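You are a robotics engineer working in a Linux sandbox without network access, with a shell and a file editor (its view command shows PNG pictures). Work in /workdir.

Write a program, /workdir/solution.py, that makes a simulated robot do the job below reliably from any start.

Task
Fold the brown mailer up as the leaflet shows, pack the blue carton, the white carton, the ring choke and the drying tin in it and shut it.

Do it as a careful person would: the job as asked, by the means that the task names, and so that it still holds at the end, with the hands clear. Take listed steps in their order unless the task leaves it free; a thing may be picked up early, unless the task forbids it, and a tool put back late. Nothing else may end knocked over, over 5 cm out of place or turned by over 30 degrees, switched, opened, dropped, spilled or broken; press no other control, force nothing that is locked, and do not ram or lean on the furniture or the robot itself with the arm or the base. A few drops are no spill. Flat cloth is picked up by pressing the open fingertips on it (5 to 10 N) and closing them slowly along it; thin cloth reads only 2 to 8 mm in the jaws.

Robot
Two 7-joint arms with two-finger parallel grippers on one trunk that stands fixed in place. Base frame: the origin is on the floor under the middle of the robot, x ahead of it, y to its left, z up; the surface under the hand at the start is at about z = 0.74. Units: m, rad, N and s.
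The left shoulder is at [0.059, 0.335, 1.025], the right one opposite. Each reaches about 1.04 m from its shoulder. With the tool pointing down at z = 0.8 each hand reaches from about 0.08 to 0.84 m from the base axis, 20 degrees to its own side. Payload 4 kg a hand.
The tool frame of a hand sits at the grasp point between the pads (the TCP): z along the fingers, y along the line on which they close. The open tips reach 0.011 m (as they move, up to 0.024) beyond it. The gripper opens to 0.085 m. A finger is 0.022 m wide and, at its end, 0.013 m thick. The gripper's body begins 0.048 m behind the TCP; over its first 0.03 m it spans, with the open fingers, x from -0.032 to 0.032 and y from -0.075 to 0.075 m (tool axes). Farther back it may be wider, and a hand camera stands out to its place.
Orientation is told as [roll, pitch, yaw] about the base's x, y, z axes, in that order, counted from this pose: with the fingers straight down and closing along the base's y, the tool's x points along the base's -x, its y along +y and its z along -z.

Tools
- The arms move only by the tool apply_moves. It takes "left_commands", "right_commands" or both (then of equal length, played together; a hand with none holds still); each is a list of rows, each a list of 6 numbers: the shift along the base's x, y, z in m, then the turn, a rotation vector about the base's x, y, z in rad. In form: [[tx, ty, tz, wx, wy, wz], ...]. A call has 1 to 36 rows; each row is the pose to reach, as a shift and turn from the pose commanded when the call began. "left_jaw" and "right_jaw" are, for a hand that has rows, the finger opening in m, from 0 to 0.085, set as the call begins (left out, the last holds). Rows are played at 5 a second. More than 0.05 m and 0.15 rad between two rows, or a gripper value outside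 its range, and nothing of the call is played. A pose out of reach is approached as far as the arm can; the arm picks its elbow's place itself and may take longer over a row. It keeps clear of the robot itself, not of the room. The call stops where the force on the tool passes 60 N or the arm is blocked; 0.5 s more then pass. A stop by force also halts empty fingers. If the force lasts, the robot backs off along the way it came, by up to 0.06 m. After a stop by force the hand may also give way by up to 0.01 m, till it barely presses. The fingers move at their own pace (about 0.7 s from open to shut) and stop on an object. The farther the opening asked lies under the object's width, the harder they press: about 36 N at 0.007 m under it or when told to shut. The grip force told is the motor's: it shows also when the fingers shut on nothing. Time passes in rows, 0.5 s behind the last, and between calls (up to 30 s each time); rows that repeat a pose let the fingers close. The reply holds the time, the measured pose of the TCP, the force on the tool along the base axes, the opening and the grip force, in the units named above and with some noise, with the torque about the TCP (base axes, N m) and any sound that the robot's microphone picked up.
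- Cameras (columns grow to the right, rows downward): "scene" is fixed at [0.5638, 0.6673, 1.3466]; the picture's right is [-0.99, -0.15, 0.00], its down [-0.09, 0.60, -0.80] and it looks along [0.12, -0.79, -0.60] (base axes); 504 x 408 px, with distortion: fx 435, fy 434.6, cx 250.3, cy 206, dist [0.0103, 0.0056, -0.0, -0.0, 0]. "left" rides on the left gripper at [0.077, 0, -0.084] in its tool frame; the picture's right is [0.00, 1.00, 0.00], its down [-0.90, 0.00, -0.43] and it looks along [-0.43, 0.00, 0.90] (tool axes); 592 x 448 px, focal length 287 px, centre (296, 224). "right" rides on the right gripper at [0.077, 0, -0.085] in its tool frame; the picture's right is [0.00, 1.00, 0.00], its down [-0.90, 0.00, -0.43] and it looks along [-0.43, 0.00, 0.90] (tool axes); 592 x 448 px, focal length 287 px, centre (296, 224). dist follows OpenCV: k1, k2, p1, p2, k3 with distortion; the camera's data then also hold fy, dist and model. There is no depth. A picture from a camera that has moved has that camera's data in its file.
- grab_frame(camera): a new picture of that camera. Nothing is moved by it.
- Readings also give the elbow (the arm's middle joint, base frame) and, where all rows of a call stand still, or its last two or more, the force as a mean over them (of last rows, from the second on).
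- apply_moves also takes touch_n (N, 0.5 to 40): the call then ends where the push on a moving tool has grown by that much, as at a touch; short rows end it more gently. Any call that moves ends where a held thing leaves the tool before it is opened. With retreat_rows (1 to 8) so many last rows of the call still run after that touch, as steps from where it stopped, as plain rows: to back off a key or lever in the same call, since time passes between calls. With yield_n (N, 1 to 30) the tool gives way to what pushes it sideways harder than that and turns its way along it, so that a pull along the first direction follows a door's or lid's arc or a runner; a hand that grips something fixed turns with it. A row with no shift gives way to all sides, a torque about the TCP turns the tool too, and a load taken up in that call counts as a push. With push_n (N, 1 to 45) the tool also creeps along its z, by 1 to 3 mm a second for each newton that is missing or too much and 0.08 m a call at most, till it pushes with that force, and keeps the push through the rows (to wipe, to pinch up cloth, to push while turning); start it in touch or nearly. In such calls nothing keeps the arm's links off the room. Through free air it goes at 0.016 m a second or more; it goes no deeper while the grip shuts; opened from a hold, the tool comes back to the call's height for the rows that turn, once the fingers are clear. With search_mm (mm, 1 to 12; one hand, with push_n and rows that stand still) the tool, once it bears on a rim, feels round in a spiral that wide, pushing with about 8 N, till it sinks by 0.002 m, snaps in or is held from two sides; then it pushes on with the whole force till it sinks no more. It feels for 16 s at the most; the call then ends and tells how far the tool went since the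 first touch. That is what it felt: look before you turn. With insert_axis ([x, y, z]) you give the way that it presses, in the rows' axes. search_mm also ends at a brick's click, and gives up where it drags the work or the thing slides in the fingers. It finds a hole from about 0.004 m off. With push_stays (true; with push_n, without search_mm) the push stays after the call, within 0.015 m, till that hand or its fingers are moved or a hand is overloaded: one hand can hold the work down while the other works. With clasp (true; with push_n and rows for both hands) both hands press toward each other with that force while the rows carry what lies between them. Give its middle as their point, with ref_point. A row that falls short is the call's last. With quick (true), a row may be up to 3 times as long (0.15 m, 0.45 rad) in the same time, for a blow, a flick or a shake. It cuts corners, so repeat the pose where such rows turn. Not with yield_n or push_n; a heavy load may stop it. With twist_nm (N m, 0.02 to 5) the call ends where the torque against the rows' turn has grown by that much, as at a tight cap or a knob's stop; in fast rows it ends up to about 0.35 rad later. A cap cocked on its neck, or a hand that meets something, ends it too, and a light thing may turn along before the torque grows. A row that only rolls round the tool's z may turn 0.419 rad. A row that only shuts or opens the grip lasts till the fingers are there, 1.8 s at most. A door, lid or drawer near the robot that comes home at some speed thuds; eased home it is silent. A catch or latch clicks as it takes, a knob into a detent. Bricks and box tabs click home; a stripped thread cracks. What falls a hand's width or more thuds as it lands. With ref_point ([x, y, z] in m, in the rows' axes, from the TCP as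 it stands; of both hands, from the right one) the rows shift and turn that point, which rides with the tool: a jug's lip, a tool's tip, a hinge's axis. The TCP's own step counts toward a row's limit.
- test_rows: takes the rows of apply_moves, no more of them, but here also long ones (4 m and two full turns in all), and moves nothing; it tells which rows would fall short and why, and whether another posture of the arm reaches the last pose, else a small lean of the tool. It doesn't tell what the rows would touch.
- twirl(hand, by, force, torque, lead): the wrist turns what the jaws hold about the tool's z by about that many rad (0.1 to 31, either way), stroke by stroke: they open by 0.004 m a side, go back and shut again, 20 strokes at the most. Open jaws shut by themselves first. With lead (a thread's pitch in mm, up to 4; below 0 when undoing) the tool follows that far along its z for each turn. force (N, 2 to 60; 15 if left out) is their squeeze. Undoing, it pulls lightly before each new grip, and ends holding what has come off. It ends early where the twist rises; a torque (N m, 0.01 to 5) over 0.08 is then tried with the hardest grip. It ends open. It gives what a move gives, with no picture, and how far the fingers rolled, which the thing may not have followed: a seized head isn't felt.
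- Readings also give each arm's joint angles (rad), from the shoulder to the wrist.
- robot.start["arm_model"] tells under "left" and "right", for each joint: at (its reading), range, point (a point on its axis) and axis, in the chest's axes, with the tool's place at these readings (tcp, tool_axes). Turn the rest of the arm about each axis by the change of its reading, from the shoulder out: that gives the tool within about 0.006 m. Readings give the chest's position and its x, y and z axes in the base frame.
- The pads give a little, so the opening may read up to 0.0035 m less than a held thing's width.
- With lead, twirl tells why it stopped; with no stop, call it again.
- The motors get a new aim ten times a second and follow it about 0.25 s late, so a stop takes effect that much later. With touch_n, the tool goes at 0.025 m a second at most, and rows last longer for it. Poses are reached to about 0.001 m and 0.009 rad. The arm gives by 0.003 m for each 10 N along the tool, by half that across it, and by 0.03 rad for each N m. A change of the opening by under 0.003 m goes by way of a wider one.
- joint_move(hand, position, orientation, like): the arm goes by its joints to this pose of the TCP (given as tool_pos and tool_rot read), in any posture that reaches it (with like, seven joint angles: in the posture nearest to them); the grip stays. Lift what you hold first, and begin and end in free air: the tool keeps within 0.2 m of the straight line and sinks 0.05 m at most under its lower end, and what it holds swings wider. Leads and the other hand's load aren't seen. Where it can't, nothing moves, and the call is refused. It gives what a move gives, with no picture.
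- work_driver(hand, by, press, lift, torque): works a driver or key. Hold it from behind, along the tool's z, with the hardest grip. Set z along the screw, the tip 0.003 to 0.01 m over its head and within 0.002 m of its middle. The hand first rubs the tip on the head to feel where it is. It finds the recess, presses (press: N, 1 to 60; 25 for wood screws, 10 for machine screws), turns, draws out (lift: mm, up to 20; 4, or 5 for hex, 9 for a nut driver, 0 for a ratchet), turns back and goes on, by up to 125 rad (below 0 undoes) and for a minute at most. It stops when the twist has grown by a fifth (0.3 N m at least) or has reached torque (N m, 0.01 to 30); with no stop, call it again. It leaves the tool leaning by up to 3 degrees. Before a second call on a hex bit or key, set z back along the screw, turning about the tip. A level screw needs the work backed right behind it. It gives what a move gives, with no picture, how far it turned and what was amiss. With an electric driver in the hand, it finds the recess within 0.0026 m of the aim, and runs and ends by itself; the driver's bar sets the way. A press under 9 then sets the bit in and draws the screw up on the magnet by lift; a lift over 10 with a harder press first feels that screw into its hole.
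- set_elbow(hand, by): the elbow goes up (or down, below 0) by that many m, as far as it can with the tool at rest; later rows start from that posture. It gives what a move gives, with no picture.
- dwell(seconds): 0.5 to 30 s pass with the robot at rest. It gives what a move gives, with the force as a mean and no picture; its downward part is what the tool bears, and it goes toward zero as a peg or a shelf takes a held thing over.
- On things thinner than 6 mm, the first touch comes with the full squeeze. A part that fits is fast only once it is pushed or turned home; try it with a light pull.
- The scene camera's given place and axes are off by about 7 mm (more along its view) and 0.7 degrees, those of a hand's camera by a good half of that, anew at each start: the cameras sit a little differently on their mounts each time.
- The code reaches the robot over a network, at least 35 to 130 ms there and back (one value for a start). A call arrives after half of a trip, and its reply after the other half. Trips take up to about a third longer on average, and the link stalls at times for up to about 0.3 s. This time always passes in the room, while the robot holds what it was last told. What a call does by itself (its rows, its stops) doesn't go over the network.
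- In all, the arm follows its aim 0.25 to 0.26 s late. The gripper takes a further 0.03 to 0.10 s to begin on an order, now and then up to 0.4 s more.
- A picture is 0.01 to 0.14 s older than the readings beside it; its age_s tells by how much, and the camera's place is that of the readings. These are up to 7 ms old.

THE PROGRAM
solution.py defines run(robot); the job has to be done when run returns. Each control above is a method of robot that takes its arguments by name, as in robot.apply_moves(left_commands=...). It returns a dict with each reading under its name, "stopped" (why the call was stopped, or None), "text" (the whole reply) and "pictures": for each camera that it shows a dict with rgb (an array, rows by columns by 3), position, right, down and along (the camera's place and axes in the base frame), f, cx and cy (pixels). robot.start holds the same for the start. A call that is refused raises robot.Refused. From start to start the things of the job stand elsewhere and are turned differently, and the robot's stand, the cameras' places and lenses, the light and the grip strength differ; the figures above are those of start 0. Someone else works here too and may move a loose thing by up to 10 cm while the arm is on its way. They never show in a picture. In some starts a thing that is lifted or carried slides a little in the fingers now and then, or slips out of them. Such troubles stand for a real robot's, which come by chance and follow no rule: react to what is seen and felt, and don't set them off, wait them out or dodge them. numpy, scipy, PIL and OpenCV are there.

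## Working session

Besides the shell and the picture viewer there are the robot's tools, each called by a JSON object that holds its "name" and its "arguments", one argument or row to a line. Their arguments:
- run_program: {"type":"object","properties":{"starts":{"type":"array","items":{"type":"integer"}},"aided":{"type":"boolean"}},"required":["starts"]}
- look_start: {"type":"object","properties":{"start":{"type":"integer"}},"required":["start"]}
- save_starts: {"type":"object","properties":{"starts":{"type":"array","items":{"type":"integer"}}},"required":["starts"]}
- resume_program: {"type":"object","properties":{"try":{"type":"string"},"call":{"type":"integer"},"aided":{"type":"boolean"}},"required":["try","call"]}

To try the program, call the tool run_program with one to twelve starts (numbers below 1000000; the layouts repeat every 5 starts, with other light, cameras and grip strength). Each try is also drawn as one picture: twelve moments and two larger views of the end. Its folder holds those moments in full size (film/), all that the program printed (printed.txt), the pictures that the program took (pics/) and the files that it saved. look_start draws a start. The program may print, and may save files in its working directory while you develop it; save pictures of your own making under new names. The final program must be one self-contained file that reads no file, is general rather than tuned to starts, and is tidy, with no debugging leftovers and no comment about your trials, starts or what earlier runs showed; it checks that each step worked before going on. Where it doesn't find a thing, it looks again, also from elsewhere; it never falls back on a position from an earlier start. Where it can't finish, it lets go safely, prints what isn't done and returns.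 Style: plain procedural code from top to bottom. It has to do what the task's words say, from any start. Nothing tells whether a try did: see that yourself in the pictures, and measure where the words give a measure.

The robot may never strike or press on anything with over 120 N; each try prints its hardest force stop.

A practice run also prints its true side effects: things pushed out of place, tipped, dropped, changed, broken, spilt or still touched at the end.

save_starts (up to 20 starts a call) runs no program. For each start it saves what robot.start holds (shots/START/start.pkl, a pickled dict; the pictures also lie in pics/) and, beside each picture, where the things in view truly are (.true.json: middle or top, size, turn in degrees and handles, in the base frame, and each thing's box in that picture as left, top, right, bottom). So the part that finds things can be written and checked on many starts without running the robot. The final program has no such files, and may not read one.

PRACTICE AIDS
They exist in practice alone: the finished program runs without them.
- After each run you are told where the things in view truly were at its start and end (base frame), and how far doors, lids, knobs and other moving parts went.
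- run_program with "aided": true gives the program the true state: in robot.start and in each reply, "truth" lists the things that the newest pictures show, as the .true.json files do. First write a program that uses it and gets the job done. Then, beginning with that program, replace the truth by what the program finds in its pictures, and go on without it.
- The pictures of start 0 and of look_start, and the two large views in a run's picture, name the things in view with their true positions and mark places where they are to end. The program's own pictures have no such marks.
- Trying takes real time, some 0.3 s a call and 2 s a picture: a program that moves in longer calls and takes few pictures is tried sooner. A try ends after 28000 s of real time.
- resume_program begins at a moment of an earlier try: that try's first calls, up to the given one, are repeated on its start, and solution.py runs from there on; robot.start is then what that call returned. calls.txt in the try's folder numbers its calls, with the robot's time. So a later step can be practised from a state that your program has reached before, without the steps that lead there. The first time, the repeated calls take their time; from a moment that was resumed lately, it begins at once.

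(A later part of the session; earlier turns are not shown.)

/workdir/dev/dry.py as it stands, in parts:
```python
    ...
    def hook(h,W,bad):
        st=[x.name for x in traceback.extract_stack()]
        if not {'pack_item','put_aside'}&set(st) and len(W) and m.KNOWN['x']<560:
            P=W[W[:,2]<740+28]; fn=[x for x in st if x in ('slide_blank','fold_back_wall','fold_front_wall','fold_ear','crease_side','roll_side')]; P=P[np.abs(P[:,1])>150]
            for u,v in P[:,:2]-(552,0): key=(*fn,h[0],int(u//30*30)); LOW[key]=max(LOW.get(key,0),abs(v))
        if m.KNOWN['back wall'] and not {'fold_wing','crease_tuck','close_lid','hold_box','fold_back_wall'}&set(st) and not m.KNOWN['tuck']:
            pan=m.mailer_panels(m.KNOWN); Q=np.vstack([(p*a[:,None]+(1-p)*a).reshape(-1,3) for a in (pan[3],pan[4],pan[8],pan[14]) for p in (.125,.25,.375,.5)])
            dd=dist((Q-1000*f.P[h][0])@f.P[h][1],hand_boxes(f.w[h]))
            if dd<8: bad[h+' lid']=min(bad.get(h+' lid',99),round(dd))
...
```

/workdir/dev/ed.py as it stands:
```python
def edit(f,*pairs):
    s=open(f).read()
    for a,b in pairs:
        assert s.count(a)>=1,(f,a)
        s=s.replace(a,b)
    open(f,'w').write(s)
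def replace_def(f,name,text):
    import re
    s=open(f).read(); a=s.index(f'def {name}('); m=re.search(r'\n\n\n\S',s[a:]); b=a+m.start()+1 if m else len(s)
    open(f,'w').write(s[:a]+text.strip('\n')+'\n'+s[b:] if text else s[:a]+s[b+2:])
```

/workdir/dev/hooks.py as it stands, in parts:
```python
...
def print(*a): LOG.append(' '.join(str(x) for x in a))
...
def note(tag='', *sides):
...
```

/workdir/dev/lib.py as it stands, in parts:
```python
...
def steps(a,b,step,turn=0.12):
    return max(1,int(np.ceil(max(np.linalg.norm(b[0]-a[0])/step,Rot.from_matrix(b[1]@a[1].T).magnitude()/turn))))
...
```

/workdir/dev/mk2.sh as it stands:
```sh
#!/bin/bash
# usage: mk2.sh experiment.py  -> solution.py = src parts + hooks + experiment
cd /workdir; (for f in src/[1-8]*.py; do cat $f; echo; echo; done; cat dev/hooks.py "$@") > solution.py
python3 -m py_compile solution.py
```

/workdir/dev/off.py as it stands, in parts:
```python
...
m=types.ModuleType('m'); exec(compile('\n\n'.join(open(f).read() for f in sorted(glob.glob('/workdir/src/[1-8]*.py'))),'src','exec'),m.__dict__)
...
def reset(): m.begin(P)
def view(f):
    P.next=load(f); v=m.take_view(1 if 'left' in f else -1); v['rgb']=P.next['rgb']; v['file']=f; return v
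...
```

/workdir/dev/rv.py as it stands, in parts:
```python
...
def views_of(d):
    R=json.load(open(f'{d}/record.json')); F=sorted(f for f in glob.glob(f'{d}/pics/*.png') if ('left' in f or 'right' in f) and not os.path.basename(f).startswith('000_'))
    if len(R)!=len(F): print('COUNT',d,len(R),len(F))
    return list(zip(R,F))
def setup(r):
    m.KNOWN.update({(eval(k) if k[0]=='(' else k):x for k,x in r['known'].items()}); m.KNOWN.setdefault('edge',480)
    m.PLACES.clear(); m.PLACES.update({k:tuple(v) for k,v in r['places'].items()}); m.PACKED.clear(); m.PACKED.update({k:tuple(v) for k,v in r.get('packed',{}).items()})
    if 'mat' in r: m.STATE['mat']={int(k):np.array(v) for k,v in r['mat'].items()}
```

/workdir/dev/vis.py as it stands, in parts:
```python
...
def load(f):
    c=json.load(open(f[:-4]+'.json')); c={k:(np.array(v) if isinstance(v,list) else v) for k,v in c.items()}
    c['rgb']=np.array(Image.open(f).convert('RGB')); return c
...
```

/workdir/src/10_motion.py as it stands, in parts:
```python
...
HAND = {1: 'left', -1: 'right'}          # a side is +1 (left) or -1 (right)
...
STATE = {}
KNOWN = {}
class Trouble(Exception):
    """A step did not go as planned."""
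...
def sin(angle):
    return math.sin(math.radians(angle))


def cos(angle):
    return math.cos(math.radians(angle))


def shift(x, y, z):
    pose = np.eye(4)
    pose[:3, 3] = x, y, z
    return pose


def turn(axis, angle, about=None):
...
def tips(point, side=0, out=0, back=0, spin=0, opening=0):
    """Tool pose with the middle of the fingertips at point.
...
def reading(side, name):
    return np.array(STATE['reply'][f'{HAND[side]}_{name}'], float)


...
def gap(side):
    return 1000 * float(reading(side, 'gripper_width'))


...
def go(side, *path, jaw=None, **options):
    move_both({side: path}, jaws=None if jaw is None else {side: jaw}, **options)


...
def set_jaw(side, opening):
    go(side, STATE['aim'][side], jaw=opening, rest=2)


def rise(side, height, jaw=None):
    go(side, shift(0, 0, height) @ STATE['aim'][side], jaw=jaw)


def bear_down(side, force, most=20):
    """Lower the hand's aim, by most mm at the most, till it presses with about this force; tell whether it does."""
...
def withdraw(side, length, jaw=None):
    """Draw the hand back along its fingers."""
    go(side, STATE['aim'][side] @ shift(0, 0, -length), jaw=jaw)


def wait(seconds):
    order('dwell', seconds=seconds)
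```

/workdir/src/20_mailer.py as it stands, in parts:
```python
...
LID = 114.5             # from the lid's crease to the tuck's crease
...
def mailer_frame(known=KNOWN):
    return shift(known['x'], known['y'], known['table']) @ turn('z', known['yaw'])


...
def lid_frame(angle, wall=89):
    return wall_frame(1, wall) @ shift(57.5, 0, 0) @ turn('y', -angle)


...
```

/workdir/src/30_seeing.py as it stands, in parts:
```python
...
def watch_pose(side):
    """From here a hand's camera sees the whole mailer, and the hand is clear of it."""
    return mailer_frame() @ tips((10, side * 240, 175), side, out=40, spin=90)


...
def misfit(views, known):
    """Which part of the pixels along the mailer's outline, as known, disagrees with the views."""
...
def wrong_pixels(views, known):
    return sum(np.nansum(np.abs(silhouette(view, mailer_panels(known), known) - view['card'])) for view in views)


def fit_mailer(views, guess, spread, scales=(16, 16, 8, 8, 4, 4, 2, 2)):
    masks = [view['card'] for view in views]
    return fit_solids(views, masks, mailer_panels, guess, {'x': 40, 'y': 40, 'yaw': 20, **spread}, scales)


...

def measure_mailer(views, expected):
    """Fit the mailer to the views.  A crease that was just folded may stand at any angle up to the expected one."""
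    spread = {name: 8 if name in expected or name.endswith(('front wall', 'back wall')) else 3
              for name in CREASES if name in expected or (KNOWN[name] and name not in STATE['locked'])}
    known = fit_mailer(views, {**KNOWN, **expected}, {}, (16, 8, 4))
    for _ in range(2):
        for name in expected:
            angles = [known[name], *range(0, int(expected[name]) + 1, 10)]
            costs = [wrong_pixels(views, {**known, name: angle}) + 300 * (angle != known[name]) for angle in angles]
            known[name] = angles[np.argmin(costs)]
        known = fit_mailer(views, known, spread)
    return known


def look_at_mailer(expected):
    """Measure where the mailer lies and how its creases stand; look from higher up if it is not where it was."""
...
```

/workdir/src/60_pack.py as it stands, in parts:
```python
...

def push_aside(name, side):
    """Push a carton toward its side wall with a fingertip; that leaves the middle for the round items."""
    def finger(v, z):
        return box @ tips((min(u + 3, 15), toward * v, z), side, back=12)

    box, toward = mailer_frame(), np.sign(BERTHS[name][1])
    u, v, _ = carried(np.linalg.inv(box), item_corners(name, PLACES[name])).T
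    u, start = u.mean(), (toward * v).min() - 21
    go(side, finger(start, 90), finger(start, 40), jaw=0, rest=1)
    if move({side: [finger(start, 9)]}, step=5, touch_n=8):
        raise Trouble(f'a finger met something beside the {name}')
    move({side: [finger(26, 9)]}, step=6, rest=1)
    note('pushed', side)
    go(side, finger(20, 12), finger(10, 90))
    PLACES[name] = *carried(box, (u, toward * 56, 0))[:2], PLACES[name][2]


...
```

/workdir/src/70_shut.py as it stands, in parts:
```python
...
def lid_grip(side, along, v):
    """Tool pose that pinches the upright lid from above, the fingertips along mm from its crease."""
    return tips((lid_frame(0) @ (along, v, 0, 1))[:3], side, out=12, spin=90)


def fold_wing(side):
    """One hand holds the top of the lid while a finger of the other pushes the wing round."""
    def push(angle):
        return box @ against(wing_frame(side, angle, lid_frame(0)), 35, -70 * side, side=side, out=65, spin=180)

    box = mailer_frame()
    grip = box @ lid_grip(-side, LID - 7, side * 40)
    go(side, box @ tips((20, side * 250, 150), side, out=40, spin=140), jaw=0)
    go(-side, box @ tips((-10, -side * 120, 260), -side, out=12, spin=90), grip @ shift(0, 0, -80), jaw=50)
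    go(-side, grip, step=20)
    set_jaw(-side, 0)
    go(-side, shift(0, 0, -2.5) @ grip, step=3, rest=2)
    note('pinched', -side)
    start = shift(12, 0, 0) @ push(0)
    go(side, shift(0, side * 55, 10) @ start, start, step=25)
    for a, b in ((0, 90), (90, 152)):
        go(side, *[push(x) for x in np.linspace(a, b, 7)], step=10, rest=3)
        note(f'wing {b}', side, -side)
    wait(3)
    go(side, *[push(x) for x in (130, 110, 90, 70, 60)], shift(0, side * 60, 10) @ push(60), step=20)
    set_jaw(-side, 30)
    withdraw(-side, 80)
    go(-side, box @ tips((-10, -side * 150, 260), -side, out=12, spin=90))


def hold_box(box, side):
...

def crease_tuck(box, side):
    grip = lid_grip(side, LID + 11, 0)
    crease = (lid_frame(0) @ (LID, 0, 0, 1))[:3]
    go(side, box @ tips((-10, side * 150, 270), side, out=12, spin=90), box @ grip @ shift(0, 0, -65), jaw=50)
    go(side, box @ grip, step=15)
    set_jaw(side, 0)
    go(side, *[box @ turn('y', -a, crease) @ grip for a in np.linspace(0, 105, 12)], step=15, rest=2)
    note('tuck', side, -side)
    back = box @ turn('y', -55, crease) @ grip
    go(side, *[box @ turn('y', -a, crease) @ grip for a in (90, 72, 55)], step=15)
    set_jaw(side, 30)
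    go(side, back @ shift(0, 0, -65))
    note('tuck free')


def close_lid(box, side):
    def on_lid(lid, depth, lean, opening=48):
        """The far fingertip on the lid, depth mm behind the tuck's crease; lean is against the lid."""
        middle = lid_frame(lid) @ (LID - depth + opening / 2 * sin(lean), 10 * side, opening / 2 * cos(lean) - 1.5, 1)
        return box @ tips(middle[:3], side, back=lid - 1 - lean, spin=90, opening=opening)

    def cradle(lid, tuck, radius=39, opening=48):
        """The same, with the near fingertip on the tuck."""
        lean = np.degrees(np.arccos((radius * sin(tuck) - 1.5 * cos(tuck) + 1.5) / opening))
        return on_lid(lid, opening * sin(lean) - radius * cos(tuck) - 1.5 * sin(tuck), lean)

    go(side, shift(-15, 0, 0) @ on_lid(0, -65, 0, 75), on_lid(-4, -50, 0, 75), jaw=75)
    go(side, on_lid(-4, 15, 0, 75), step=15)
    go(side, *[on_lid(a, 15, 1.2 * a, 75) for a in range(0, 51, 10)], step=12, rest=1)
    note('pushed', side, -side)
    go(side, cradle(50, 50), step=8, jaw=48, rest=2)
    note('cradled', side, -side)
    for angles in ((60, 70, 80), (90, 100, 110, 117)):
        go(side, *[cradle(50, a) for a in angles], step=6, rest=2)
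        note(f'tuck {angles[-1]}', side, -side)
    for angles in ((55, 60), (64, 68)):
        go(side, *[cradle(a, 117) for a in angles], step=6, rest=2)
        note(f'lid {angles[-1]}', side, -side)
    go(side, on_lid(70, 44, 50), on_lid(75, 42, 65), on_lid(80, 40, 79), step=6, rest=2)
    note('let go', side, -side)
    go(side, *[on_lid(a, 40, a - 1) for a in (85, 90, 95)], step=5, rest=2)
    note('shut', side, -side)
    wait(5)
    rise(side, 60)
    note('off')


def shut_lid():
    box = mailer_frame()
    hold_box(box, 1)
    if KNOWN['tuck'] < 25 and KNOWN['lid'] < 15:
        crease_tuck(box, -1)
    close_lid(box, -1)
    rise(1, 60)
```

```bash
cd /workdir; cat src/50_fold.py
```

```text
# ------------------------------------------------------- front and back wall

OVERHANG_U = -72        # where the table's edge lies under the blank while it is tipped


def slide_blank(blank, goal):
    """Press a fingertip of each hand on a side panel and slide the blank along the table."""
    def press(frame, z):
        return {side: [frame @ tips((0, side * 185, z), side, back=15, opening=30)] for side in HAND}

    move_both(press(blank, 25), jaws={1: 30, -1: 30})
    move_both(press(blank, 1), step=6)
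    move_both(press(between(blank, goal, 1.15), 1), step=3, rest=1)
    move_both(press(goal, 25))


def align_blank():
    """Bring the blank square to the table's edge, with its front wall sticking out over it."""
    for _ in range(7):
        goal = work_frame()
        if abs(KNOWN['x'] - goal[0, 3]) < 4 and abs(KNOWN['y']) < 10 and abs(KNOWN['yaw']) < 1.5:
            return
        slide_blank(mailer_frame(), goal)
        KNOWN.update(x=goal[0, 3], y=0, yaw=0)
        look_around({})
        clear_space()
    raise Trouble('the blank does not come to lie at the edge')


def fold_back_wall():
    """Tip the blank over the table's edge, take the lid between the left fingers and swing it over."""
    def hold(u, z):
        return blank @ tips((u, 0, z + 9), -1, back=55, opening=50)

    def lid(angle, v=80, hinge=BACK_HINGE, out=90):
        lag = turn('y', max(0, angle - 115) * 0.7, (187, 0, 1.5))
        return blank @ turn('y', -angle, hinge) @ lag @ tips((187, v, 1.5), 1, out=out, spin=180, opening=20)

    align_blank()
    blank, edge, wall = mailer_frame(), (KNOWN['edge'] - KNOWN['x'], 0, 0), KNOWN['back wall']
    beside = blank @ tips((100, 230, 200), 1, out=30, spin=90)
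    if wall < 25:
        go(-1, hold(-60, 60), hold(-108, 20), jaw=50)
        go(1, beside, lid(35 + wall / 2, 175, edge, 80), lid(20 + wall / 2, 175, edge, 80), jaw=50)
        go(-1, *[blank @ turn('y', -a, edge) @ np.linalg.inv(blank) @ hold(-108, 3) for a in (0, 8, 16, 25)], step=6, rest=1)
        note('tipped', -1)
        go(1, lid(20 + wall / 2, 120, edge, 80), lid(20 + wall / 2, 80, edge), step=20)
        set_jaw(1, 20)
        go(-1, hold(-108, 20), hold(-60, 50), hold(-10, 40), step=15)
    else:       # folded before, so the lid is off the table already
        go(1, beside, lid(wall, 175), lid(wall, 80), jaw=50, step=25)
        set_jaw(1, 20)
        go(-1, hold(-60, 60), hold(-10, 40), jaw=50)
    go(-1, hold(-10, 20), hold(-10, -3), step=6, rest=3)
    note('held', 1, -1)
    go(1, *[lid(x) for x in np.linspace(max(50, wall), 143, 12)], step=14, rest=3)
    note('lid', 1, -1)
    wait(15)
    go(1, *[lid(a) for a in (130, 115, 100, 85, 80)], step=15)
    go(1, lid(80, 190), jaw=50)
    go(-1, hold(-10, 20), hold(-40, 50), blank @ tips((-60, -150, 110), -1, out=20, spin=45))


def fold_front_wall():
    """Hold the bottom down and lift the overhanging front wall from below."""
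    def hold(u, z):
        return blank @ tips((u, 12, z + 4), -1, out=20, spin=90)

    def push(angle):
        return blank @ against(wall_frame(-1, angle), 38, -18, side=1, back=np.interp(angle, (20, 90), (65, 55)))

    if abs(KNOWN['x'] - work_frame()[0, 3]) > 10:
        align_blank()
    blank = mailer_frame()
    start = shift(0, 0, -22) @ push(0)
    go(1, blank @ tips((-120, 120, 90), 1, back=15), blank @ tips((-145, 40, 40), 1, back=45), shift(-40, 0, 0) @ start, jaw=0)
    go(-1, shift(0, -40, 0) @ hold(-25, 90), hold(-25, 12), jaw=0)
    go(-1, hold(-25, -7), step=4, rest=3)
    note('hold', -1)
    go(1, start, step=15)
    for a, b in ((0, 40), (40, 85)):
        go(1, *[push(x) for x in np.linspace(a, b, 6)], step=8, rest=3)
        note(f'front {b}', 1, -1)
    go(1, push(60), push(38), step=15)
    go(-1, hold(-25, 8), hold(15, 8), hold(15, -7), step=8, rest=3)
    note('hold', 1, -1)
    for a, b in ((45, 85), (85, 135)):
        go(1, *[push(x) for x in np.linspace(a, b, 6)], step=8, rest=3)
        note(f'front {b}', 1, -1)
    wait(15)
    go(1, *[push(a) for a in (120, 100, 80, 60)], shift(-30, 0, 30) @ push(60), step=15)
    go(-1, shift(0, -40, 0) @ hold(15, 90))
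    go(1, blank @ tips((-120, 120, 110), 1, back=15))


# ------------------------------------------------------- ears and side walls

# The angle at which a crease comes to rest, and the least that will do.
EAR = 88, 70


def wall_grip(side, wall, v, height=24, out=25, opening=0):
    """Tool pose that pinches the front wall, the fingertips height above its crease."""
    return turn('y', wall - 90, FRONT_HINGE) @ tips((-59, v, 1.5 + height), side, out=out, spin=90, opening=opening)


def pinch_front_wall(blank, side, wall):
    grip = blank @ wall_grip(side, wall, side * 20)
    go(side, blank @ tips((-50, side * 90, 130), side, out=20, spin=90), grip @ shift(0, 0, -60), jaw=30)
    go(side, grip, step=15)
    set_jaw(side, 0)
    note('pinched', side)
    go(side, shift(0, 0, -3) @ grip, step=3, rest=3)
    note('pressed', side)


def fold_ear(blank, end, side, wall):
    """Push one ear round with a fingertip, well past square because it springs back."""
    def push(angle):
        radius, height = np.interp(angle, (30, 100), (43, 31)), np.interp(angle, (30, 100), (17, 26))
        leaning = wall if end < 0 else np.interp(angle, (90, 130), (wall, min(wall, 64)))      # the push tilts the free wall
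        return blank @ against(ear_frame(end, side, leaning, angle), radius, -height * side * end, side=side, out=50, back=15 * (end > 0), spin=180)

    start = shift(10 * end, 0, 0) @ push(0)
    go(side, shift(0, side * 70, 50) @ start, shift(0, side * 40, 0) @ start, jaw=0)
    go(side, start, step=20)
    for a, b in ((0, 90), (90, 162)):
        go(side, *[push(x) for x in np.linspace(a, b, 7)], step=10, rest=3)
        note(f'ear {b}', side, -side)
    wait(3)
    go(side, *[push(x) for x in (145, 125, 105, 90, 75, 65)], shift(0, side * 50, 20) @ push(65), step=20)
    note('ear done')


def fold_ears(side):
    box = mailer_frame()
    pinch_front_wall(box, -side, KNOWN['front wall'])
    for end, name in ENDS.items():
        if KNOWN[f'{HAND[side]} {name} ear'] < EAR[1]:
            fold_ear(box, end, side, KNOWN[f'{name} wall'])
    release_front_wall(-side)


def hold_front_wall_upright(box, side):
    pinch_front_wall(box, side, KNOWN['front wall'])
    go(side, box @ shift(0, 0, -4) @ wall_grip(side, 88, side * 20), step=5, rest=3)


def crease_side(side):
    """Rock the blank in the other hand, slip a finger under the side flap and bend it up."""
    def push(angle):
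        return blank @ against(side_frame(side, angle), 98, 0, side=side, out=50, spin=90)

    blank = mailer_frame()
    hold_front_wall_upright(blank, -side)
    held = STATE['aim'][-side]
    under = blank @ tips((0, side * 205, 13), side, out=50, spin=90)
    go(side, shift(0, side * 45, 90) @ under, shift(0, side * 40, 0) @ under, jaw=0)
    go(-side, blank @ turn('x', side * 10, (0, -side * 98, 0)) @ np.linalg.inv(blank) @ shift(0, 0, 3) @ held, step=8, rest=3)
    note('rocked', -side)
    go(side, under, step=15)
    go(-side, held, step=8, rest=3)
    note('flat', side, -side)
    go(side, *[push(a) for a in range(15, 106, 10)], step=15, rest=3)
    note('creased', side, -side)
    go(side, *[push(a) for a in (90, 70, 50, 35)], shift(0, side * 40, 10) @ push(35), step=25)
    release_front_wall(-side)


def ear_corner(wall):
    """How far from the middle and how high an ear's top corner is when its wall stands at this angle."""
    return np.array([59 + 54 * cos(wall) - 30 * sin(wall), 1.5 + 54 * sin(wall) + 30 * cos(wall)])


def hold_walls_upright(box, side):
    """Press a finger on the corner of each ear and close: that draws the front and back walls in.

    The other hand's camera checks them; tell whether both stand square.
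    """
    def lay(part, lift):
        """The hand's pose and opening when the walls have come this part of their way."""
        (back, high), (front, low) = (ear_corner(KNOWN[wall] + part * (87 - KNOWN[wall])) for wall in ('back wall', 'front wall'))
        tilt = turn('y', np.degrees((low - high) / (back + front)))
        pose = shift((back - front) / 2, 0, (high + low) / 2 + lift) @ tilt @ tips((0, side * 87, 10), side, out=86, spin=90, opening=back + front - inset)
        return box @ pose, back + front - inset

    inset = max(ear_corner(KNOWN['back wall'])[0] + ear_corner(KNOWN['front wall'])[0] - 85, 9)
    pose, opening = lay(0, 0)
    go(side, shift(0, side * 60, 60) @ pose, shift(0, 0, 8) @ pose, jaw=opening)
    go(side, shift(0, 0, -2) @ pose, step=3, rest=2)
    bear_down(side, 11, most=9)
    note('borne', side)
    lift = (STATE['aim'][side] - pose)[2, 3]
    for part in 0.25, 0.5, 0.75, 1:
        pose, opening = lay(part, lift)
        go(side, pose, step=3, jaw=opening, rest=2)
        note(f'ears {opening:.0f}', side)
    spread = {'x': 2, 'y': 1, 'yaw': 0.5, 'front wall': 8, 'back wall': 8}
    seen = fit_mailer([take_view(-side)], {**KNOWN, 'front wall': 86, 'back wall': 86}, spread, (8, 8, 4, 4, 4, 2, 2, 2))
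    note(f"seen {seen['back wall']:.1f} {seen['front wall']:.1f} {seen['x']:.1f} {seen['y']:.1f} {seen['yaw']:.1f}", side)
    return all(84.5 < seen[wall] < 92 for wall in ('front wall', 'back wall'))


def roll_side(box, side, again):
    """Raise the outer wall, roll the inner wall over it with one finger and pinch the two together."""
    def straddle(v, z, out, opening=45):
        """The tip of the inner finger's pad is at v, z."""
        middle = 0, side * (v + opening / 2 * cos(out)), z - opening / 2 * sin(out)
        return box @ tips(middle, side, out=out, back=20, spin=180, opening=opening)

    if again:       # the inner wall already points inward
        way = (175, 110, 50), (150, 78, 48), (134, 75, 48), (118, 75, 48), (100, 80, 45), (85, 82, 40), (70, 78, 30), (61, 70, 20)
    else:
        way = (225, 82, 50), (187, 55, 50), (167, 75, 50), (144, 88, 50), (118, 96, 48), (92, 97, 45), (74, 92, 38), (63, 79, 25)
    way = [straddle(*point) for point in (*way, (59, 63, 15), (58, 50, 8), (58, 34, 0), (60, 13, 0))]
    go(side, *way[:2], jaw=45)
    go(side, *way[2:6], step=12)
    go(side, *way[6:], step=8, rest=2)
    note('rolled', side, -side)
    # A firm squeeze brings the tabs over their slots; a light one lets the pad drag them down.
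    for v, z, opening in (71, 13, 32), (79, 13, 23), (85, 14, 16), (91, 15, 8):
        go(side, straddle(v, z, 0, opening), step=3, jaw=opening, rest=3)
    note('close', side, -side)
    set_jaw(side, 1)
    note('firm', side, -side)
    set_jaw(side, 8)
    go(side, straddle(91, 7, 0, 8), step=2, rest=4)
    note('drag', side, -side)
    go(side, straddle(91, 13, 0, 8), jaw=24, rest=3)
    go(side, straddle(60, 13, 0), step=15, jaw=45, rest=1)
    note('open', side, -side)
    go(side, *[straddle(*point) for point in ((58, 50, 8), (59, 79, 15), (70, 110, 25))], step=15)


def press_side(box, side):
    """Press on the rolled wall to drive its tabs home; tell whether it stands firm."""
    def press(z):
        return box @ tips((0, side * 93, z), side, back=20, spin=180)

    go(side, press(125))
    set_jaw(side, 0)
    go(side, press(70), step=15)
    go(side, press(47), step=2.5, rest=5)
    note('press', side, -side)
    firm = reading(side, 'force')[2] > 12 and bear_down(side, 35, most=8)
    note('borne', side, -side)
    go(side, press(125))
    return firm


def lock_side(side):
    """Roll a side wall over its ears till the tabs click, while the other hand keeps the front and back walls upright."""
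    box, hand = mailer_frame(), HAND[side]
    first = KNOWN[f'{HAND[-side]} outer wall'] < 80
    if not first:
        hold_front_wall_upright(box, -side)
    elif not hold_walls_upright(box, -side):
        rise(-side, 12)
        raise Trouble('the front and back walls do not stand square')
    clicks = STATE['clicks']
    for _ in range(3):
        roll_side(box, side, side in STATE['rolled'])
        STATE['rolled'].add(side)
        if not press_side(box, side) or STATE['clicks'] > clicks:
            break
    go(side, box @ tips((0, side * 240, 175), side, back=20, spin=180))
    if first:
        rise(-side, 12)
        withdraw(-side, 70)
    else:
        release_front_wall(-side)
    take_posture(side, watch_pose(side), WATCH_POSTURE)


def release_front_wall(side):
    set_jaw(side, 30)
    withdraw(side, 80)
```

```bash
cd /workdir; python3 - <<'E'
import sys; sys.path.insert(0,'dev')
from ed import *
f='src/70_shut.py'
replace_def(f,'hold_box','')
replace_def(f,'crease_tuck','''
def crease_tuck(box, side):
    """Pinch the tuck, keep the lid upright with it and bend it over."""
    def grip(lid, tuck):
        crease = (lid_frame(0) @ (LID, 0, 0, 1))[:3]
        swing = lid_frame(lid) @ np.linalg.inv(lid_frame(0)) @ turn('y', -tuck, crease)
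        return box @ swing @ lid_grip(side, LID + 11, 0)

    lid, tuck = KNOWN['lid'], KNOWN['tuck']
    go(side, box @ tips((-10, side * 150, 270), side, out=12, spin=90), grip(lid, tuck) @ shift(0, 0, -65), jaw=50)
    go(side, grip(lid, tuck), step=15)
    pinch(side, 'tuck')
    go(side, *[grip(a, tuck) for a in np.arange(lid, 0, -10)], *[grip(0, a) for a in np.linspace(tuck, 105, 12)], step=15, rest=2)
    note('tuck', side, -side)
    go(side, *[grip(0, a) for a in (90, 72, 55)], step=15)
    set_jaw(side, 30)
    withdraw(side, 65)
    note('tuck free')
''')
replace_def(f,'close_lid','''
def close_lid(box, side):
    """Push the lid half shut with one finger, turn the tuck in with the other and press the lid home."""
    def on_lid(lid, depth, lean, opening=48):
        """The far fingertip on the lid, depth mm behind the tuck's crease; lean is against the lid."""
        middle = lid_frame(lid) @ (LID - depth + opening / 2 * sin(lean), 10 * side, opening / 2 * cos(lean) - 1.5, 1)
        return box @ tips(middle[:3], side, back=lid - 1 - lean, spin=90, opening=opening)

    def cradle(lid, tuck, radius=39, opening=48):
        """The same, with the near fingertip on the tuck."""
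        lean = np.degrees(np.arccos((radius * sin(tuck) - 1.5 * cos(tuck) + 1.5) / opening))
        return on_lid(lid, opening * sin(lean) - radius * cos(tuck) - 1.5 * sin(tuck), lean)

    def lead(path, step=6, jaw=None):
        go(side, *path, step=step, jaw=jaw, rest=2)
        note('led', side, -side)
        if np.linalg.norm(reading(side, 'force')) > 8:
            raise Trouble('the lid does not follow the fingers')

    go(side, shift(-15, 0, 0) @ on_lid(0, -65, 0, 75), on_lid(-4, -50, 0, 75), jaw=75)
    go(side, on_lid(-4, 15, 0, 75), step=15)
    lead([on_lid(a, 15, 1.2 * a, 75) for a in range(0, 51, 10)], step=12)
    lead([cradle(50, 50)], jaw=48)
    lead([cradle(50, a) for a in (60, 70, 80)])
    lead([cradle(50, a) for a in (90, 100, 110, 117)])
    lead([cradle(a, 117) for a in (55, 60, 64, 68)])
    lead([on_lid(70, 44, 50), on_lid(75, 42, 65), on_lid(80, 40, 79)])
    go(side, *[on_lid(a, 40, a - 1) for a in (85, 90, 95)], step=5, rest=2)
    note('shut', side, -side)
    wait(5)
    rise(side, 60)
    note('off')
''')
replace_def(f,'shut_lid','''
def shut_lid():
    box = mailer_frame()
    hold_box(box, 1, 28)
    if KNOWN['tuck'] < 45 and KNOWN['lid'] + KNOWN['tuck'] < 90:
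        crease_tuck(box, -1)
    close_lid(box, -1)
    release_box(1)
''')
edit(f,("    set_jaw(-side, 0)\n","    pinch(-side, 'lid')\n"))
edit('src/50_fold.py',("    set_jaw(side, 0)\n    note('pinched', side)","    pinch(side, 'front wall')\n    note('pinched', side)"))
edit('src/10_motion.py',("def rise(side",'''def pinch(side, panel):
    set_jaw(side, 0)
    if not 0.8 < gap(side) < 12:
        raise Trouble(f'the {HAND[side]} fingers missed the {panel}')


def rise(side'''))
f='src/60_pack.py'
edit(f,("def push_aside(name, side):",'''def hold_box(box, side, force):
    """Press the box to the table with two spread fingertips on a side wall."""
    def press(z):
        return box @ tips((-14, side * 103, z), side, out=26, spin=270, opening=50)

    go(side, shift(0, side * 70, 0) @ press(110), press(72), jaw=50)
    go(side, press(58), step=4, rest=2)
    if not bear_down(side, force):
        raise Trouble(f'the {HAND[side]} hand found no wall to hold the box by')
    note('holding', side)


def release_box(side):
    rise(side, 60)
    go(side, shift(0, side * 70, 0) @ STATE['aim'][side], watch_pose(side))


def push_aside(name, side):'''),
("    go(side, finger(start, 90), finger(start, 40)","    hold_box(box, -side, 12)\n    go(side, finger(start, 90), finger(start, 40)"),
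("    go(side, finger(20, 12), finger(10, 90))\n","    go(side, finger(20, 12), finger(10, 90))\n    release_box(-side)\n"))
E
grep -h "pinched" runs/04[34]*/log.txt | grep -oE "w[0-9.]+" | sort | uniq -c | tr '\n' ' '; cat dev/rv.py; for k in 0 2 4; do python3 -W ignore dev/dry.py $k 2>&1 | tail -12 | cut -c1-200; done
```

```text
      1 w2.5       5 w2.6      11 w2.7      12 w2.8      15 w2.9       9 w3.0       3 w3.1       1 w3.2 """recorded views of runs with their KNOWN state"""
from off import *
cv2.setNumThreads(1)
class Refused(Exception): pass
P.Refused=Refused
def views_of(d):
    R=json.load(open(f'{d}/record.json')); F=sorted(f for f in glob.glob(f'{d}/pics/*.png') if ('left' in f or 'right' in f) and not os.path.basename(f).startswith('000_'))
    if len(R)!=len(F): print('COUNT',d,len(R),len(F))
    return list(zip(R,F))
def setup(r):
    m.KNOWN.update({(eval(k) if k[0]=='(' else k):x for k,x in r['known'].items()}); m.KNOWN.setdefault('edge',480)
    m.PLACES.clear(); m.PLACES.update({k:tuple(v) for k,v in r['places'].items()}); m.PACKED.clear(); m.PACKED.update({k:tuple(v) for k,v in r.get('packed',{}).items()})
    if 'mat' in r: m.STATE['mat']={int(k):np.array(v) for k,v in r['mat'].items()}
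STEP [223] pack_item ['drying tin'] 0
   picked drying tin 15 [ 716. -272.  770.]
   down 0 [571.   0. 769.]
STEP [234] fold_wing [-1] 0
STEP [248] fold_wing [1] 0
STEP [262] shut_lid () 0
call 280 {'hands': 11} ['shut_lid:1205', 'close_lid:1191']
call 281 {'hands': 11} ['shut_lid:1205', 'close_lid:1193']
call 284 {'hands': 11} ['shut_lid:1206', 'rise:216']
call 285 {'right lid': 0} ['look_around:1241', 'look_at_mailer:462', 'views_from:406']
The mailer is folded, packed and shut.
calls 285 time 622
STEP [215] pack_item ['drying tin'] 0
   picked drying tin 15 [ 723. -296.  770.]
   down 0 [571.   0. 769.]
STEP [226] fold_wing [-1] 0
STEP [240] fold_wing [1] 0
STEP [254] shut_lid () 0
call 272 {'hands': 11} ['shut_lid:1205', 'close_lid:1191']
call 273 {'hands': 11} ['shut_lid:1205', 'close_lid:1193']
call 276 {'hands': 11} ['shut_lid:1206', 'rise:216']
call 277 {'right lid': 0} ['look_around:1241', 'look_at_mailer:462', 'views_from:406']
The mailer is folded, packed and shut.
calls 277 time 608
STEP [218] pack_item ['drying tin'] 0
   picked drying tin 15 [ 746. -320.  770.]
   down 0 [571.   0. 769.]
STEP [229] fold_wing [-1] 0
STEP [243] fold_wing [1] 0
STEP [257] shut_lid () 0
call 275 {'hands': 11} ['shut_lid:1205', 'close_lid:1191']
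call 276 {'hands': 11} ['shut_lid:1205', 'close_lid:1193']
call 279 {'hands': 11} ['shut_lid:1206', 'rise:216']
call 280 {'right lid': 0} ['look_around:1241', 'look_at_mailer:462', 'views_from:406']
The mailer is folded, packed and shut.
calls 280 time 612
```

```bash
cd /workdir; cp src/30_seeing.py /tmp/30_old.py; python3 - <<'E'
import sys; sys.path.insert(0,'dev')
from ed import *
f='src/30_seeing.py'
replace_def(f,'measure_mailer','''
def measure_mailer(views, expected):
    """Fit the mailer to the views.  A crease that was just folded may stand at any angle up to the expected one."""
    spread = {name: 8 if name in expected or name.endswith(('front wall', 'back wall')) else 3
              for name in CREASES if name in expected or (KNOWN[name] and name not in STATE['locked'])}
    known = fit_mailer(views, {**KNOWN, **expected}, {}, (16, 8, 4))
    groups = [tuple(expected)] if 'tuck' in expected else [(name,) for name in expected]
    for _ in range(2):
        for names in groups:
            angles = itertools.product(*(range(0, int(expected[name]) + 1, 10) for name in names))
            trials = [known] + [{**known, **dict(zip(names, values))} for values in angles]
            known = min(trials, key=lambda trial: wrong_pixels(views, trial) + 300 * (trial is not known))
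        known = fit_mailer(views, known, spread)
    return known
''')
E
cat > /tmp/t1.py <<'E'
import sys; sys.path.insert(0,'/workdir/dev')
from rv import *
d='runs/044_start29'; reset(); RV=views_of(d); S=json.load(open(d+'/steps.json'))
m.STATE['locked']=eval(S[-1]['state'])[4]
ex={'lid':90,'tuck':89}
for i in range(0,len(RV)-1):
    (r,f),(r2,f2)=RV[i],RV[i+1]
    if r['call']>=394 and r['call']<442 and r['side']==1 and r2['side']==-1:
        setup(r); W=[view(f),view(f2)]; high=W[0]['pose'][2,3]>1085
        t={**r['truth'],**r2['truth']}
        k=m.measure_mailer(W,ex)
        print(r['call'],round(W[0]['pose'][2,3]),'known',[round(m.KNOWN[n]) for n in ('x','y','yaw','lid','tuck')],f"q={m.misfit(W,k):.2f}",[round(k[n]) for n in ('x','y','yaw','lid','tuck')], t.get('brown mailer',{}).get('centre'), [t[n]['now'] for n in ('L','TF') if n in t])
E
cd /workdir; python3 /tmp/t1.py
```

```text
395 1047 known [547, -23, 0, 0, 0] q=0.06 [578, -25, 5, 63, 12] [0.578, -0.026, 0.741] []
402 1047 known [578, -26, 5, 27, 89] q=0.06 [577, -25, 5, 63, 8] [0.578, -0.026, 0.741] []
424 1046 known [578, -25, 5, 63, 11] q=0.04 [622, -11, 23, 61, 11] [0.621, -0.012, 0.741] []
427 1128 known [578, -25, 5, 1, 89] q=0.03 [622, -12, 23, 62, 8] [0.621, -0.012, 0.741] [11.6]
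430 1045 known [578, -25, 5, 1, 89] q=0.04 [622, -11, 23, 62, 10] [0.621, -0.012, 0.741] []
433 1128 known [578, -25, 5, 0, 89] q=0.03 [623, -12, 24, 62, 9] [0.621, -0.012, 0.741] [11.6]
436 1046 known [578, -25, 5, 0, 89] q=0.04 [622, -11, 24, 62, 9] [0.621, -0.012, 0.741] []
439 1127 known [578, -25, 5, 1, 89] q=0.03 [622, -12, 23, 62, 9] [0.621, -0.012, 0.741] [11.6]
```

```bash
cd /workdir; dev/mk2.sh dev/x10.py
```

```text
(no output)
```

{"name": "run_program", "arguments": {
  "starts": [28,29,32,33],
  "aided": true
}}

```text
start 28: the program ran to its end; ended at 886 s after 397 calls; force stops 0; side effects: none; picture: runs/045_start28/film.png
truly, at the start (base frame, m): brown mailer middle [0.608, 0.032, 0.741], turned -82.0 degrees; blue carton middle [0.524, -0.219, 0.751], turned -78.0 degrees; brown mailer inside top [0.612, 0.033, 0.743], turned -82.0 degrees; white carton middle [0.835, 0.248, 0.751], turned -58.0 degrees; ring choke middle [0.612, 0.37, 0.75], turned -106.0 degrees; drying tin middle [0.772, -0.231, 0.75], turned -69.0 degrees; brown mailer right front ear middle [0.538, -0.099, 0.741], turned to -0.0 degrees (shut 90.0, open 0.0); brown mailer left inner wall middle [0.582, 0.222, 0.741], turned to 0.0 degrees (shut 90.0, open 0.0); brown mailer front wall middle [0.521, 0.02, 0.741], turned to 0.0 degrees (shut 90.0, open 0.0); brown mailer left front ear middle [0.505, 0.14, 0.741], turned to -0.0 degrees (shut 90.0, open 0.0); brown mailer left wall top middle [0.586, 0.191, 0.741], turned to 0.0 degrees (shut 90.0, open 0.0); brown mailer right outer wall middle [0.625, -0.094, 0.741], turned to -0.0 degrees (shut 90.0, open 0.0); brown mailer right wall top middle [0.629, -0.126, 0.741], turned to 0.0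 degrees (shut 90.0, open 0.0); brown mailer left outer wall middle [0.59, 0.159, 0.741], turned to -0.0 degrees (shut 90.0, open 0.0); brown mailer right inner wall middle [0.634, -0.158, 0.741], turned to 0.0 degrees (shut 90.0, open 0.0); brown mailer left back ear middle [0.677, 0.164, 0.741], turned to 0.0 degrees (shut 90.0, open 0.0)
truly, at the end (base frame, m): brown mailer right wall top middle [0.543, -0.091, 0.799], turned to 92.1 degrees (shut 90.0, open 0.0); brown mailer left wall top middle [0.557, 0.099, 0.799], turned to 93.8 degrees (shut 90.0, open 0.0); brown mailer right outer wall middle [0.543, -0.094, 0.771], turned to 89.5 degrees (shut 90.0, open 0.0); brown mailer left outer wall middle [0.557, 0.102, 0.771], turned to 89.6 degrees (shut 90.0, open 0.0); brown mailer right lid wing middle [0.543, -0.083, 0.776], turned to 88.9 degrees (shut 90.0, open 0.0); brown mailer right inner wall middle [0.543, -0.087, 0.771], turned to 87.2 degrees (shut 90.0, open 0.0); brown mailer left lid wing middle [0.556, 0.091, 0.776], turned to 88.5 degrees (shut 90.0, open 0.0); brown mailer lid middle [0.55, 0.004, 0.797], turned to 90.9 degrees (shut 90.0, open 0.0); brown mailer back wall middle [0.608, 0.0, 0.771], turned to 91.3 degrees (shut 90.0, open 0.0); brown mailer tuck flap middle [0.494, 0.008, 0.769], turned to 88.7 degrees (shut 90.0, open 0.0); brown mailer front wall middle [0.491, 0.008, 0.77], turned to 89.1 degrees (shut 90.0, open 0.0)
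truly, parts that move: brown mailer right front ear turns from 90 (shut) to 0 (open) degrees: -0 at the start, -0 to 158.7 on the way, 89.5 at the end; brown mailer left inner wall turns from 90 (shut) to 0 (open) degrees: 0 at the start, 0 to 109.3 on the way, 85.9 at the end; brown mailer front wall turns from 90 (shut) to 0 (open) degrees: 0 at the start, -3.7 to 122.9 on the way, 89.1 at the end; brown mailer left front ear turns from 90 (shut) to 0 (open) degrees: -0 at the start, -0 to 158.8 on the way, 89.5 at the end; brown mailer left wall top turns from 90 (shut) to 0 (open) degrees: 0 at the start, 0 to 98.8 on the way, 93.8 at the end; brown mailer right outer wall turns from 90 (shut) to 0 (open) degrees: -0 at the start, -0 to 90.5 on the way, 89.5 at the end; brown mailer right wall top turns from 90 (shut) to 0 (open) degrees: 0 at the start, -0.1 to 99.1 on the way, 92.1 at the end; brown mailer left outer wall turns from 90 (shut) to 0 (open) degrees: -0 at the start, -0 to 90.5 on the way, 89.6 at the end
Trying to pack the blue carton: the fingers missed the blue carton.
Trying to pack the white carton: the white carton is not in the box.
The mailer is folded, packed and shut.

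start 29: the program ran to its end; ended at 953 s after 433 calls; force stops 0; side effects: none; picture: runs/045_start29/film.png
truly, at the start (base frame, m): brown mailer middle [0.623, -0.05, 0.741], turned -75.0 degrees; blue carton middle [0.657, -0.327, 0.751], turned -86.0 degrees; brown mailer inside top [0.627, -0.049, 0.743], turned -75.0 degrees; white carton middle [0.665, 0.294, 0.751], turned -85.0 degrees; ring choke middle [0.595, 0.333, 0.75], turned -82.0 degrees; drying tin middle [0.754, -0.321, 0.75], turned -123.0 degrees; brown mailer right front ear middle [0.572, -0.19, 0.741], turned to -0.0 degrees (shut 90.0, open 0.0); brown mailer right inner wall middle [0.674, -0.235, 0.741], turned to 0.0 degrees (shut 90.0, open 0.0); brown mailer right wall top middle [0.666, -0.205, 0.741], turned to 0.0 degrees (shut 90.0, open 0.0); brown mailer left inner wall middle [0.572, 0.134, 0.741], turned to 0.0 degrees (shut 90.0, open 0.0); brown mailer right outer wall middle [0.657, -0.173, 0.741], turned to -0.0 degrees (shut 90.0, open 0.0); brown mailer left wall top middle [0.58, 0.104, 0.741], turned to 0.0 degrees (shut 90.0, open 0.0); brown mailer front wall middle [0.538, -0.074, 0.741], turned to 0.0 degrees (shut 90.0, open 0.0); brown mailer left outer wall middle [0.589, 0.072, 0.741], turned to -0.0 degrees (shut 90.0, open 0.0); brown mailer left front ear middle [0.507, 0.043, 0.741], turned to -0.0 degrees (shut 90.0, open 0.0); brown mailer left back ear middle [0.674, 0.089, 0.741], turned to 0.0 degrees (shut 90.0, open 0.0)
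truly, at the end (base frame, m): brown mailer left wall top middle [0.55, 0.089, 0.799], turned to 92.9 degrees (shut 90.0, open 0.0); brown mailer right wall top middle [0.549, -0.101, 0.799], turned to 92.2 degrees (shut 90.0, open 0.0); brown mailer left outer wall middle [0.55, 0.093, 0.771], turned to 89.5 degrees (shut 90.0, open 0.0); brown mailer right outer wall middle [0.549, -0.104, 0.771], turned to 89.5 degrees (shut 90.0, open 0.0); brown mailer left lid wing middle [0.55, 0.082, 0.776], turned to 88.9 degrees (shut 90.0, open 0.0); brown mailer right lid wing middle [0.549, -0.093, 0.776], turned to 88.9 degrees (shut 90.0, open 0.0); brown mailer lid middle [0.55, -0.006, 0.797], turned to 91.0 degrees (shut 90.0, open 0.0); brown mailer back wall middle [0.608, -0.006, 0.771], turned to 91.3 degrees (shut 90.0, open 0.0); brown mailer tuck flap middle [0.493, -0.005, 0.769], turned to 88.6 degrees (shut 90.0, open 0.0); brown mailer front wall middle [0.489, -0.005, 0.77], turned to 87.8 degrees (shut 90.0, open 0.0)
truly, parts that move: brown mailer right front ear turns from 90 (shut) to 0 (open) degrees: -0 at the start, -0 to 157.9 on the way, 89.5 at the end; brown mailer right inner wall turns from 90 (shut) to 0 (open) degrees: 0 at the start, -0.1 to 109.3 on the way, 87.1 at the end; brown mailer right wall top turns from 90 (shut) to 0 (open) degrees: 0 at the start, 0 to 99 on the way, 92.2 at the end; brown mailer left inner wall turns from 90 (shut) to 0 (open) degrees: 0 at the start, 0 to 109.5 on the way, 86.4 at the end; brown mailer right outer wall turns from 90 (shut) to 0 (open) degrees: -0 at the start, -0.1 to 90.5 on the way, 89.5 at the end; brown mailer left wall top turns from 90 (shut) to 0 (open) degrees: 0 at the start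, -0.2 to 99 on the way, 92.9 at the end; brown mailer front wall turns from 90 (shut) to 0 (open) degrees: 0 at the start, -3.7 to 121.9 on the way, 87.8 at the end; brown mailer left outer wall turns from 90 (shut) to 0 (open) degrees: -0 at the start, -0 to 90.5 on the way, 89.5 at the end
Trying to lock the left wall: joint_move was refused: it found no way there; nothing moved.
The mailer is folded, packed and shut.

start 32: the program ran to its end; ended at 776 s after 346 calls; force stops 0; side effects: none; picture: runs/045_start32/film.png
truly, at the start (base frame, m): brown mailer middle [0.602, 0.003, 0.741], turned -96.0 degrees; blue carton middle [0.609, -0.319, 0.751], turned -85.0 degrees; brown mailer inside top [0.606, 0.002, 0.743], turned -96.0 degrees; white carton middle [0.649, 0.289, 0.751], turned -58.0 degrees; ring choke middle [0.727, 0.217, 0.75], turned -57.0 degrees; drying tin middle [0.731, -0.298, 0.75], turned -84.0 degrees; brown mailer left front ear middle [0.529, 0.133, 0.741], turned to -0.0 degrees (shut 90.0, open 0.0); brown mailer right inner wall middle [0.581, -0.188, 0.741], turned to 0.0 degrees (shut 90.0, open 0.0); brown mailer right wall top middle [0.585, -0.156, 0.741], turned to 0.0 degrees (shut 90.0, open 0.0); brown mailer right front ear middle [0.503, -0.108, 0.741], turned to -0.0 degrees (shut 90.0, open 0.0); brown mailer right outer wall middle [0.588, -0.124, 0.741], turned to -0.0 degrees (shut 90.0, open 0.0); brown mailer left inner wall middle [0.623, 0.193, 0.741], turned to 0.0 degrees (shut 90.0, open 0.0); brown mailer left wall top middle [0.62, 0.162, 0.741], turned to 0.0 degrees (shut 90.0, open 0.0); brown mailer left outer wall middle [0.616, 0.13, 0.741], turned to -0.0 degrees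 (shut 90.0, open 0.0); brown mailer front wall middle [0.515, 0.012, 0.741], turned to 0.0 degrees (shut 90.0, open 0.0); brown mailer right back ear middle [0.675, -0.127, 0.741], turned to 0.0 degrees (shut 90.0, open 0.0)
truly, at the end (base frame, m): brown mailer left wall top middle [0.564, 0.093, 0.799], turned to 92.7 degrees (shut 90.0, open 0.0); brown mailer right wall top middle [0.558, -0.097, 0.799], turned to 92.7 degrees (shut 90.0, open 0.0); brown mailer left outer wall middle [0.564, 0.096, 0.771], turned to 89.5 degrees (shut 90.0, open 0.0); brown mailer right outer wall middle [0.558, -0.101, 0.771], turned to 89.5 degrees (shut 90.0, open 0.0); brown mailer left lid wing middle [0.564, 0.085, 0.776], turned to 88.9 degrees (shut 90.0, open 0.0); brown mailer right lid wing middle [0.559, -0.089, 0.776], turned to 88.9 degrees (shut 90.0, open 0.0); brown mailer lid middle [0.561, -0.002, 0.797], turned to 91.0 degrees (shut 90.0, open 0.0); brown mailer back wall middle [0.62, -0.004, 0.771], turned to 91.3 degrees (shut 90.0, open 0.0); brown mailer tuck flap middle [0.505, 0.0, 0.769], turned to 88.5 degrees (shut 90.0, open 0.0); brown mailer front wall middle [0.501, 0.0, 0.77], turned to 87.4 degrees (shut 90.0, open 0.0)
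truly, parts that move: brown mailer left front ear turns from 90 (shut) to 0 (open) degrees: -0 at the start, -0 to 158.9 on the way, 89.5 at the end; brown mailer right inner wall turns from 90 (shut) to 0 (open) degrees: 0 at the start, 0 to 108.7 on the way, 86.6 at the end; brown mailer right wall top turns from 90 (shut) to 0 (open) degrees: 0 at the start, -0.1 to 99.1 on the way, 92.7 at the end; brown mailer right front ear turns from 90 (shut) to 0 (open) degrees: -0 at the start, -0 to 157.4 on the way, 89.5 at the end; brown mailer right outer wall turns from 90 (shut) to 0 (open) degrees: -0 at the start, -0 to 90.5 on the way, 89.5 at the end; brown mailer left inner wall turns from 90 (shut) to 0 (open) degrees: 0 at the start, 0 to 109.1 on the way, 86.6 at the end; brown mailer left wall top turns from 90 (shut) to 0 (open) degrees: 0 at the start, -0.1 to 99.1 on the way, 92.7 at the end; brown mailer left outer wall turns from 90 (shut) to 0 (open) degrees: -0 at the start, -0 to 90.5 on the way, 89.5 at the end
The mailer is folded, packed and shut.

start 33: the program ran to its end; ended at 902 s after 388 calls; force stops 0; side effects: none; picture: runs/045_start33/film.png
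truly, at the start (base frame, m): brown mailer middle [0.608, 0.033, 0.741], turned -82.0 degrees; blue carton middle [0.525, -0.219, 0.751], turned -78.0 degrees; brown mailer inside top [0.612, 0.033, 0.743], turned -82.0 degrees; white carton middle [0.835, 0.248, 0.751], turned -58.0 degrees; ring choke middle [0.612, 0.37, 0.75], turned -106.0 degrees; drying tin middle [0.772, -0.23, 0.75], turned -68.0 degrees; brown mailer right front ear middle [0.538, -0.099, 0.741], turned to -0.0 degrees (shut 90.0, open 0.0); brown mailer right inner wall middle [0.634, -0.157, 0.741], turned to 0.0 degrees (shut 90.0, open 0.0); brown mailer right wall top middle [0.629, -0.126, 0.741], turned to 0.0 degrees (shut 90.0, open 0.0); brown mailer right outer wall middle [0.625, -0.094, 0.741], turned to -0.0 degrees (shut 90.0, open 0.0); brown mailer left inner wall middle [0.582, 0.222, 0.741], turned to 0.0 degrees (shut 90.0, open 0.0); brown mailer left front ear middle [0.505, 0.141, 0.741], turned to -0.0 degrees (shut 90.0, open 0.0); brown mailer left wall top middle [0.586, 0.191, 0.741], turned to 0.0 degrees (shut 90.0, open 0.0); brown mailer left outer wall middle [0.59, 0.159, 0.741], turned to -0.0 degrees (shut 90.0, open 0.0); brown mailer front wall middle [0.521, 0.021, 0.741], turned to 0.0 degrees (shut 90.0, open 0.0); brown mailer right back ear middle [0.71, -0.076, 0.741], turned to 0.0 degrees (shut 90.0, open 0.0)
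truly, at the end (base frame, m): brown mailer right wall top middle [0.536, -0.098, 0.799], turned to 92.4 degrees (shut 90.0, open 0.0); brown mailer left wall top middle [0.557, 0.091, 0.799], turned to 92.8 degrees (shut 90.0, open 0.0); brown mailer right outer wall middle [0.536, -0.101, 0.771], turned to 89.5 degrees (shut 90.0, open 0.0); brown mailer left outer wall middle [0.557, 0.095, 0.771], turned to 89.5 degrees (shut 90.0, open 0.0); brown mailer right lid wing middle [0.537, -0.09, 0.776], turned to 88.9 degrees (shut 90.0, open 0.0); brown mailer left lid wing middle [0.556, 0.083, 0.776], turned to 88.9 degrees (shut 90.0, open 0.0); brown mailer left inner wall middle [0.557, 0.087, 0.771], turned to 86.5 degrees (shut 90.0, open 0.0); brown mailer lid middle [0.547, -0.003, 0.797], turned to 91.0 degrees (shut 90.0, open 0.0); brown mailer back wall middle [0.605, -0.01, 0.771], turned to 91.3 degrees (shut 90.0, open 0.0); brown mailer tuck flap middle [0.49, 0.003, 0.769], turned to 88.6 degrees (shut 90.0, open 0.0); brown mailer front wall middle [0.487, 0.003, 0.77], turned to 87.5 degrees (shut 90.0, open 0.0)
truly, parts that move: brown mailer right front ear turns from 90 (shut) to 0 (open) degrees: -0 at the start, -0 to 158.3 on the way, 89.5 at the end; brown mailer right inner wall turns from 90 (shut) to 0 (open) degrees: 0 at the start, 0 to 108.4 on the way, 86.8 at the end; brown mailer right wall top turns from 90 (shut) to 0 (open) degrees: 0 at the start, -0.2 to 98.9 on the way, 92.4 at the end; brown mailer right outer wall turns from 90 (shut) to 0 (open) degrees: -0 at the start, -0 to 90.5 on the way, 89.5 at the end; brown mailer left inner wall turns from 90 (shut) to 0 (open) degrees: 0 at the start, 0 to 109.2 on the way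, 86.5 at the end; brown mailer left front ear turns from 90 (shut) to 0 (open) degrees: -0 at the start, -0 to 157 on the way, 89.5 at the end; brown mailer left wall top turns from 90 (shut) to 0 (open) degrees: 0 at the start, -0.1 to 98.8 on the way, 92.8 at the end; brown mailer left outer wall turns from 90 (shut) to 0 (open) degrees: -0 at the start, -0.1 to 90.5 on the way, 89.5 at the end
Trying to shut the lid: the lid does not follow the fingers.
The mailer is folded, packed and shut.
```

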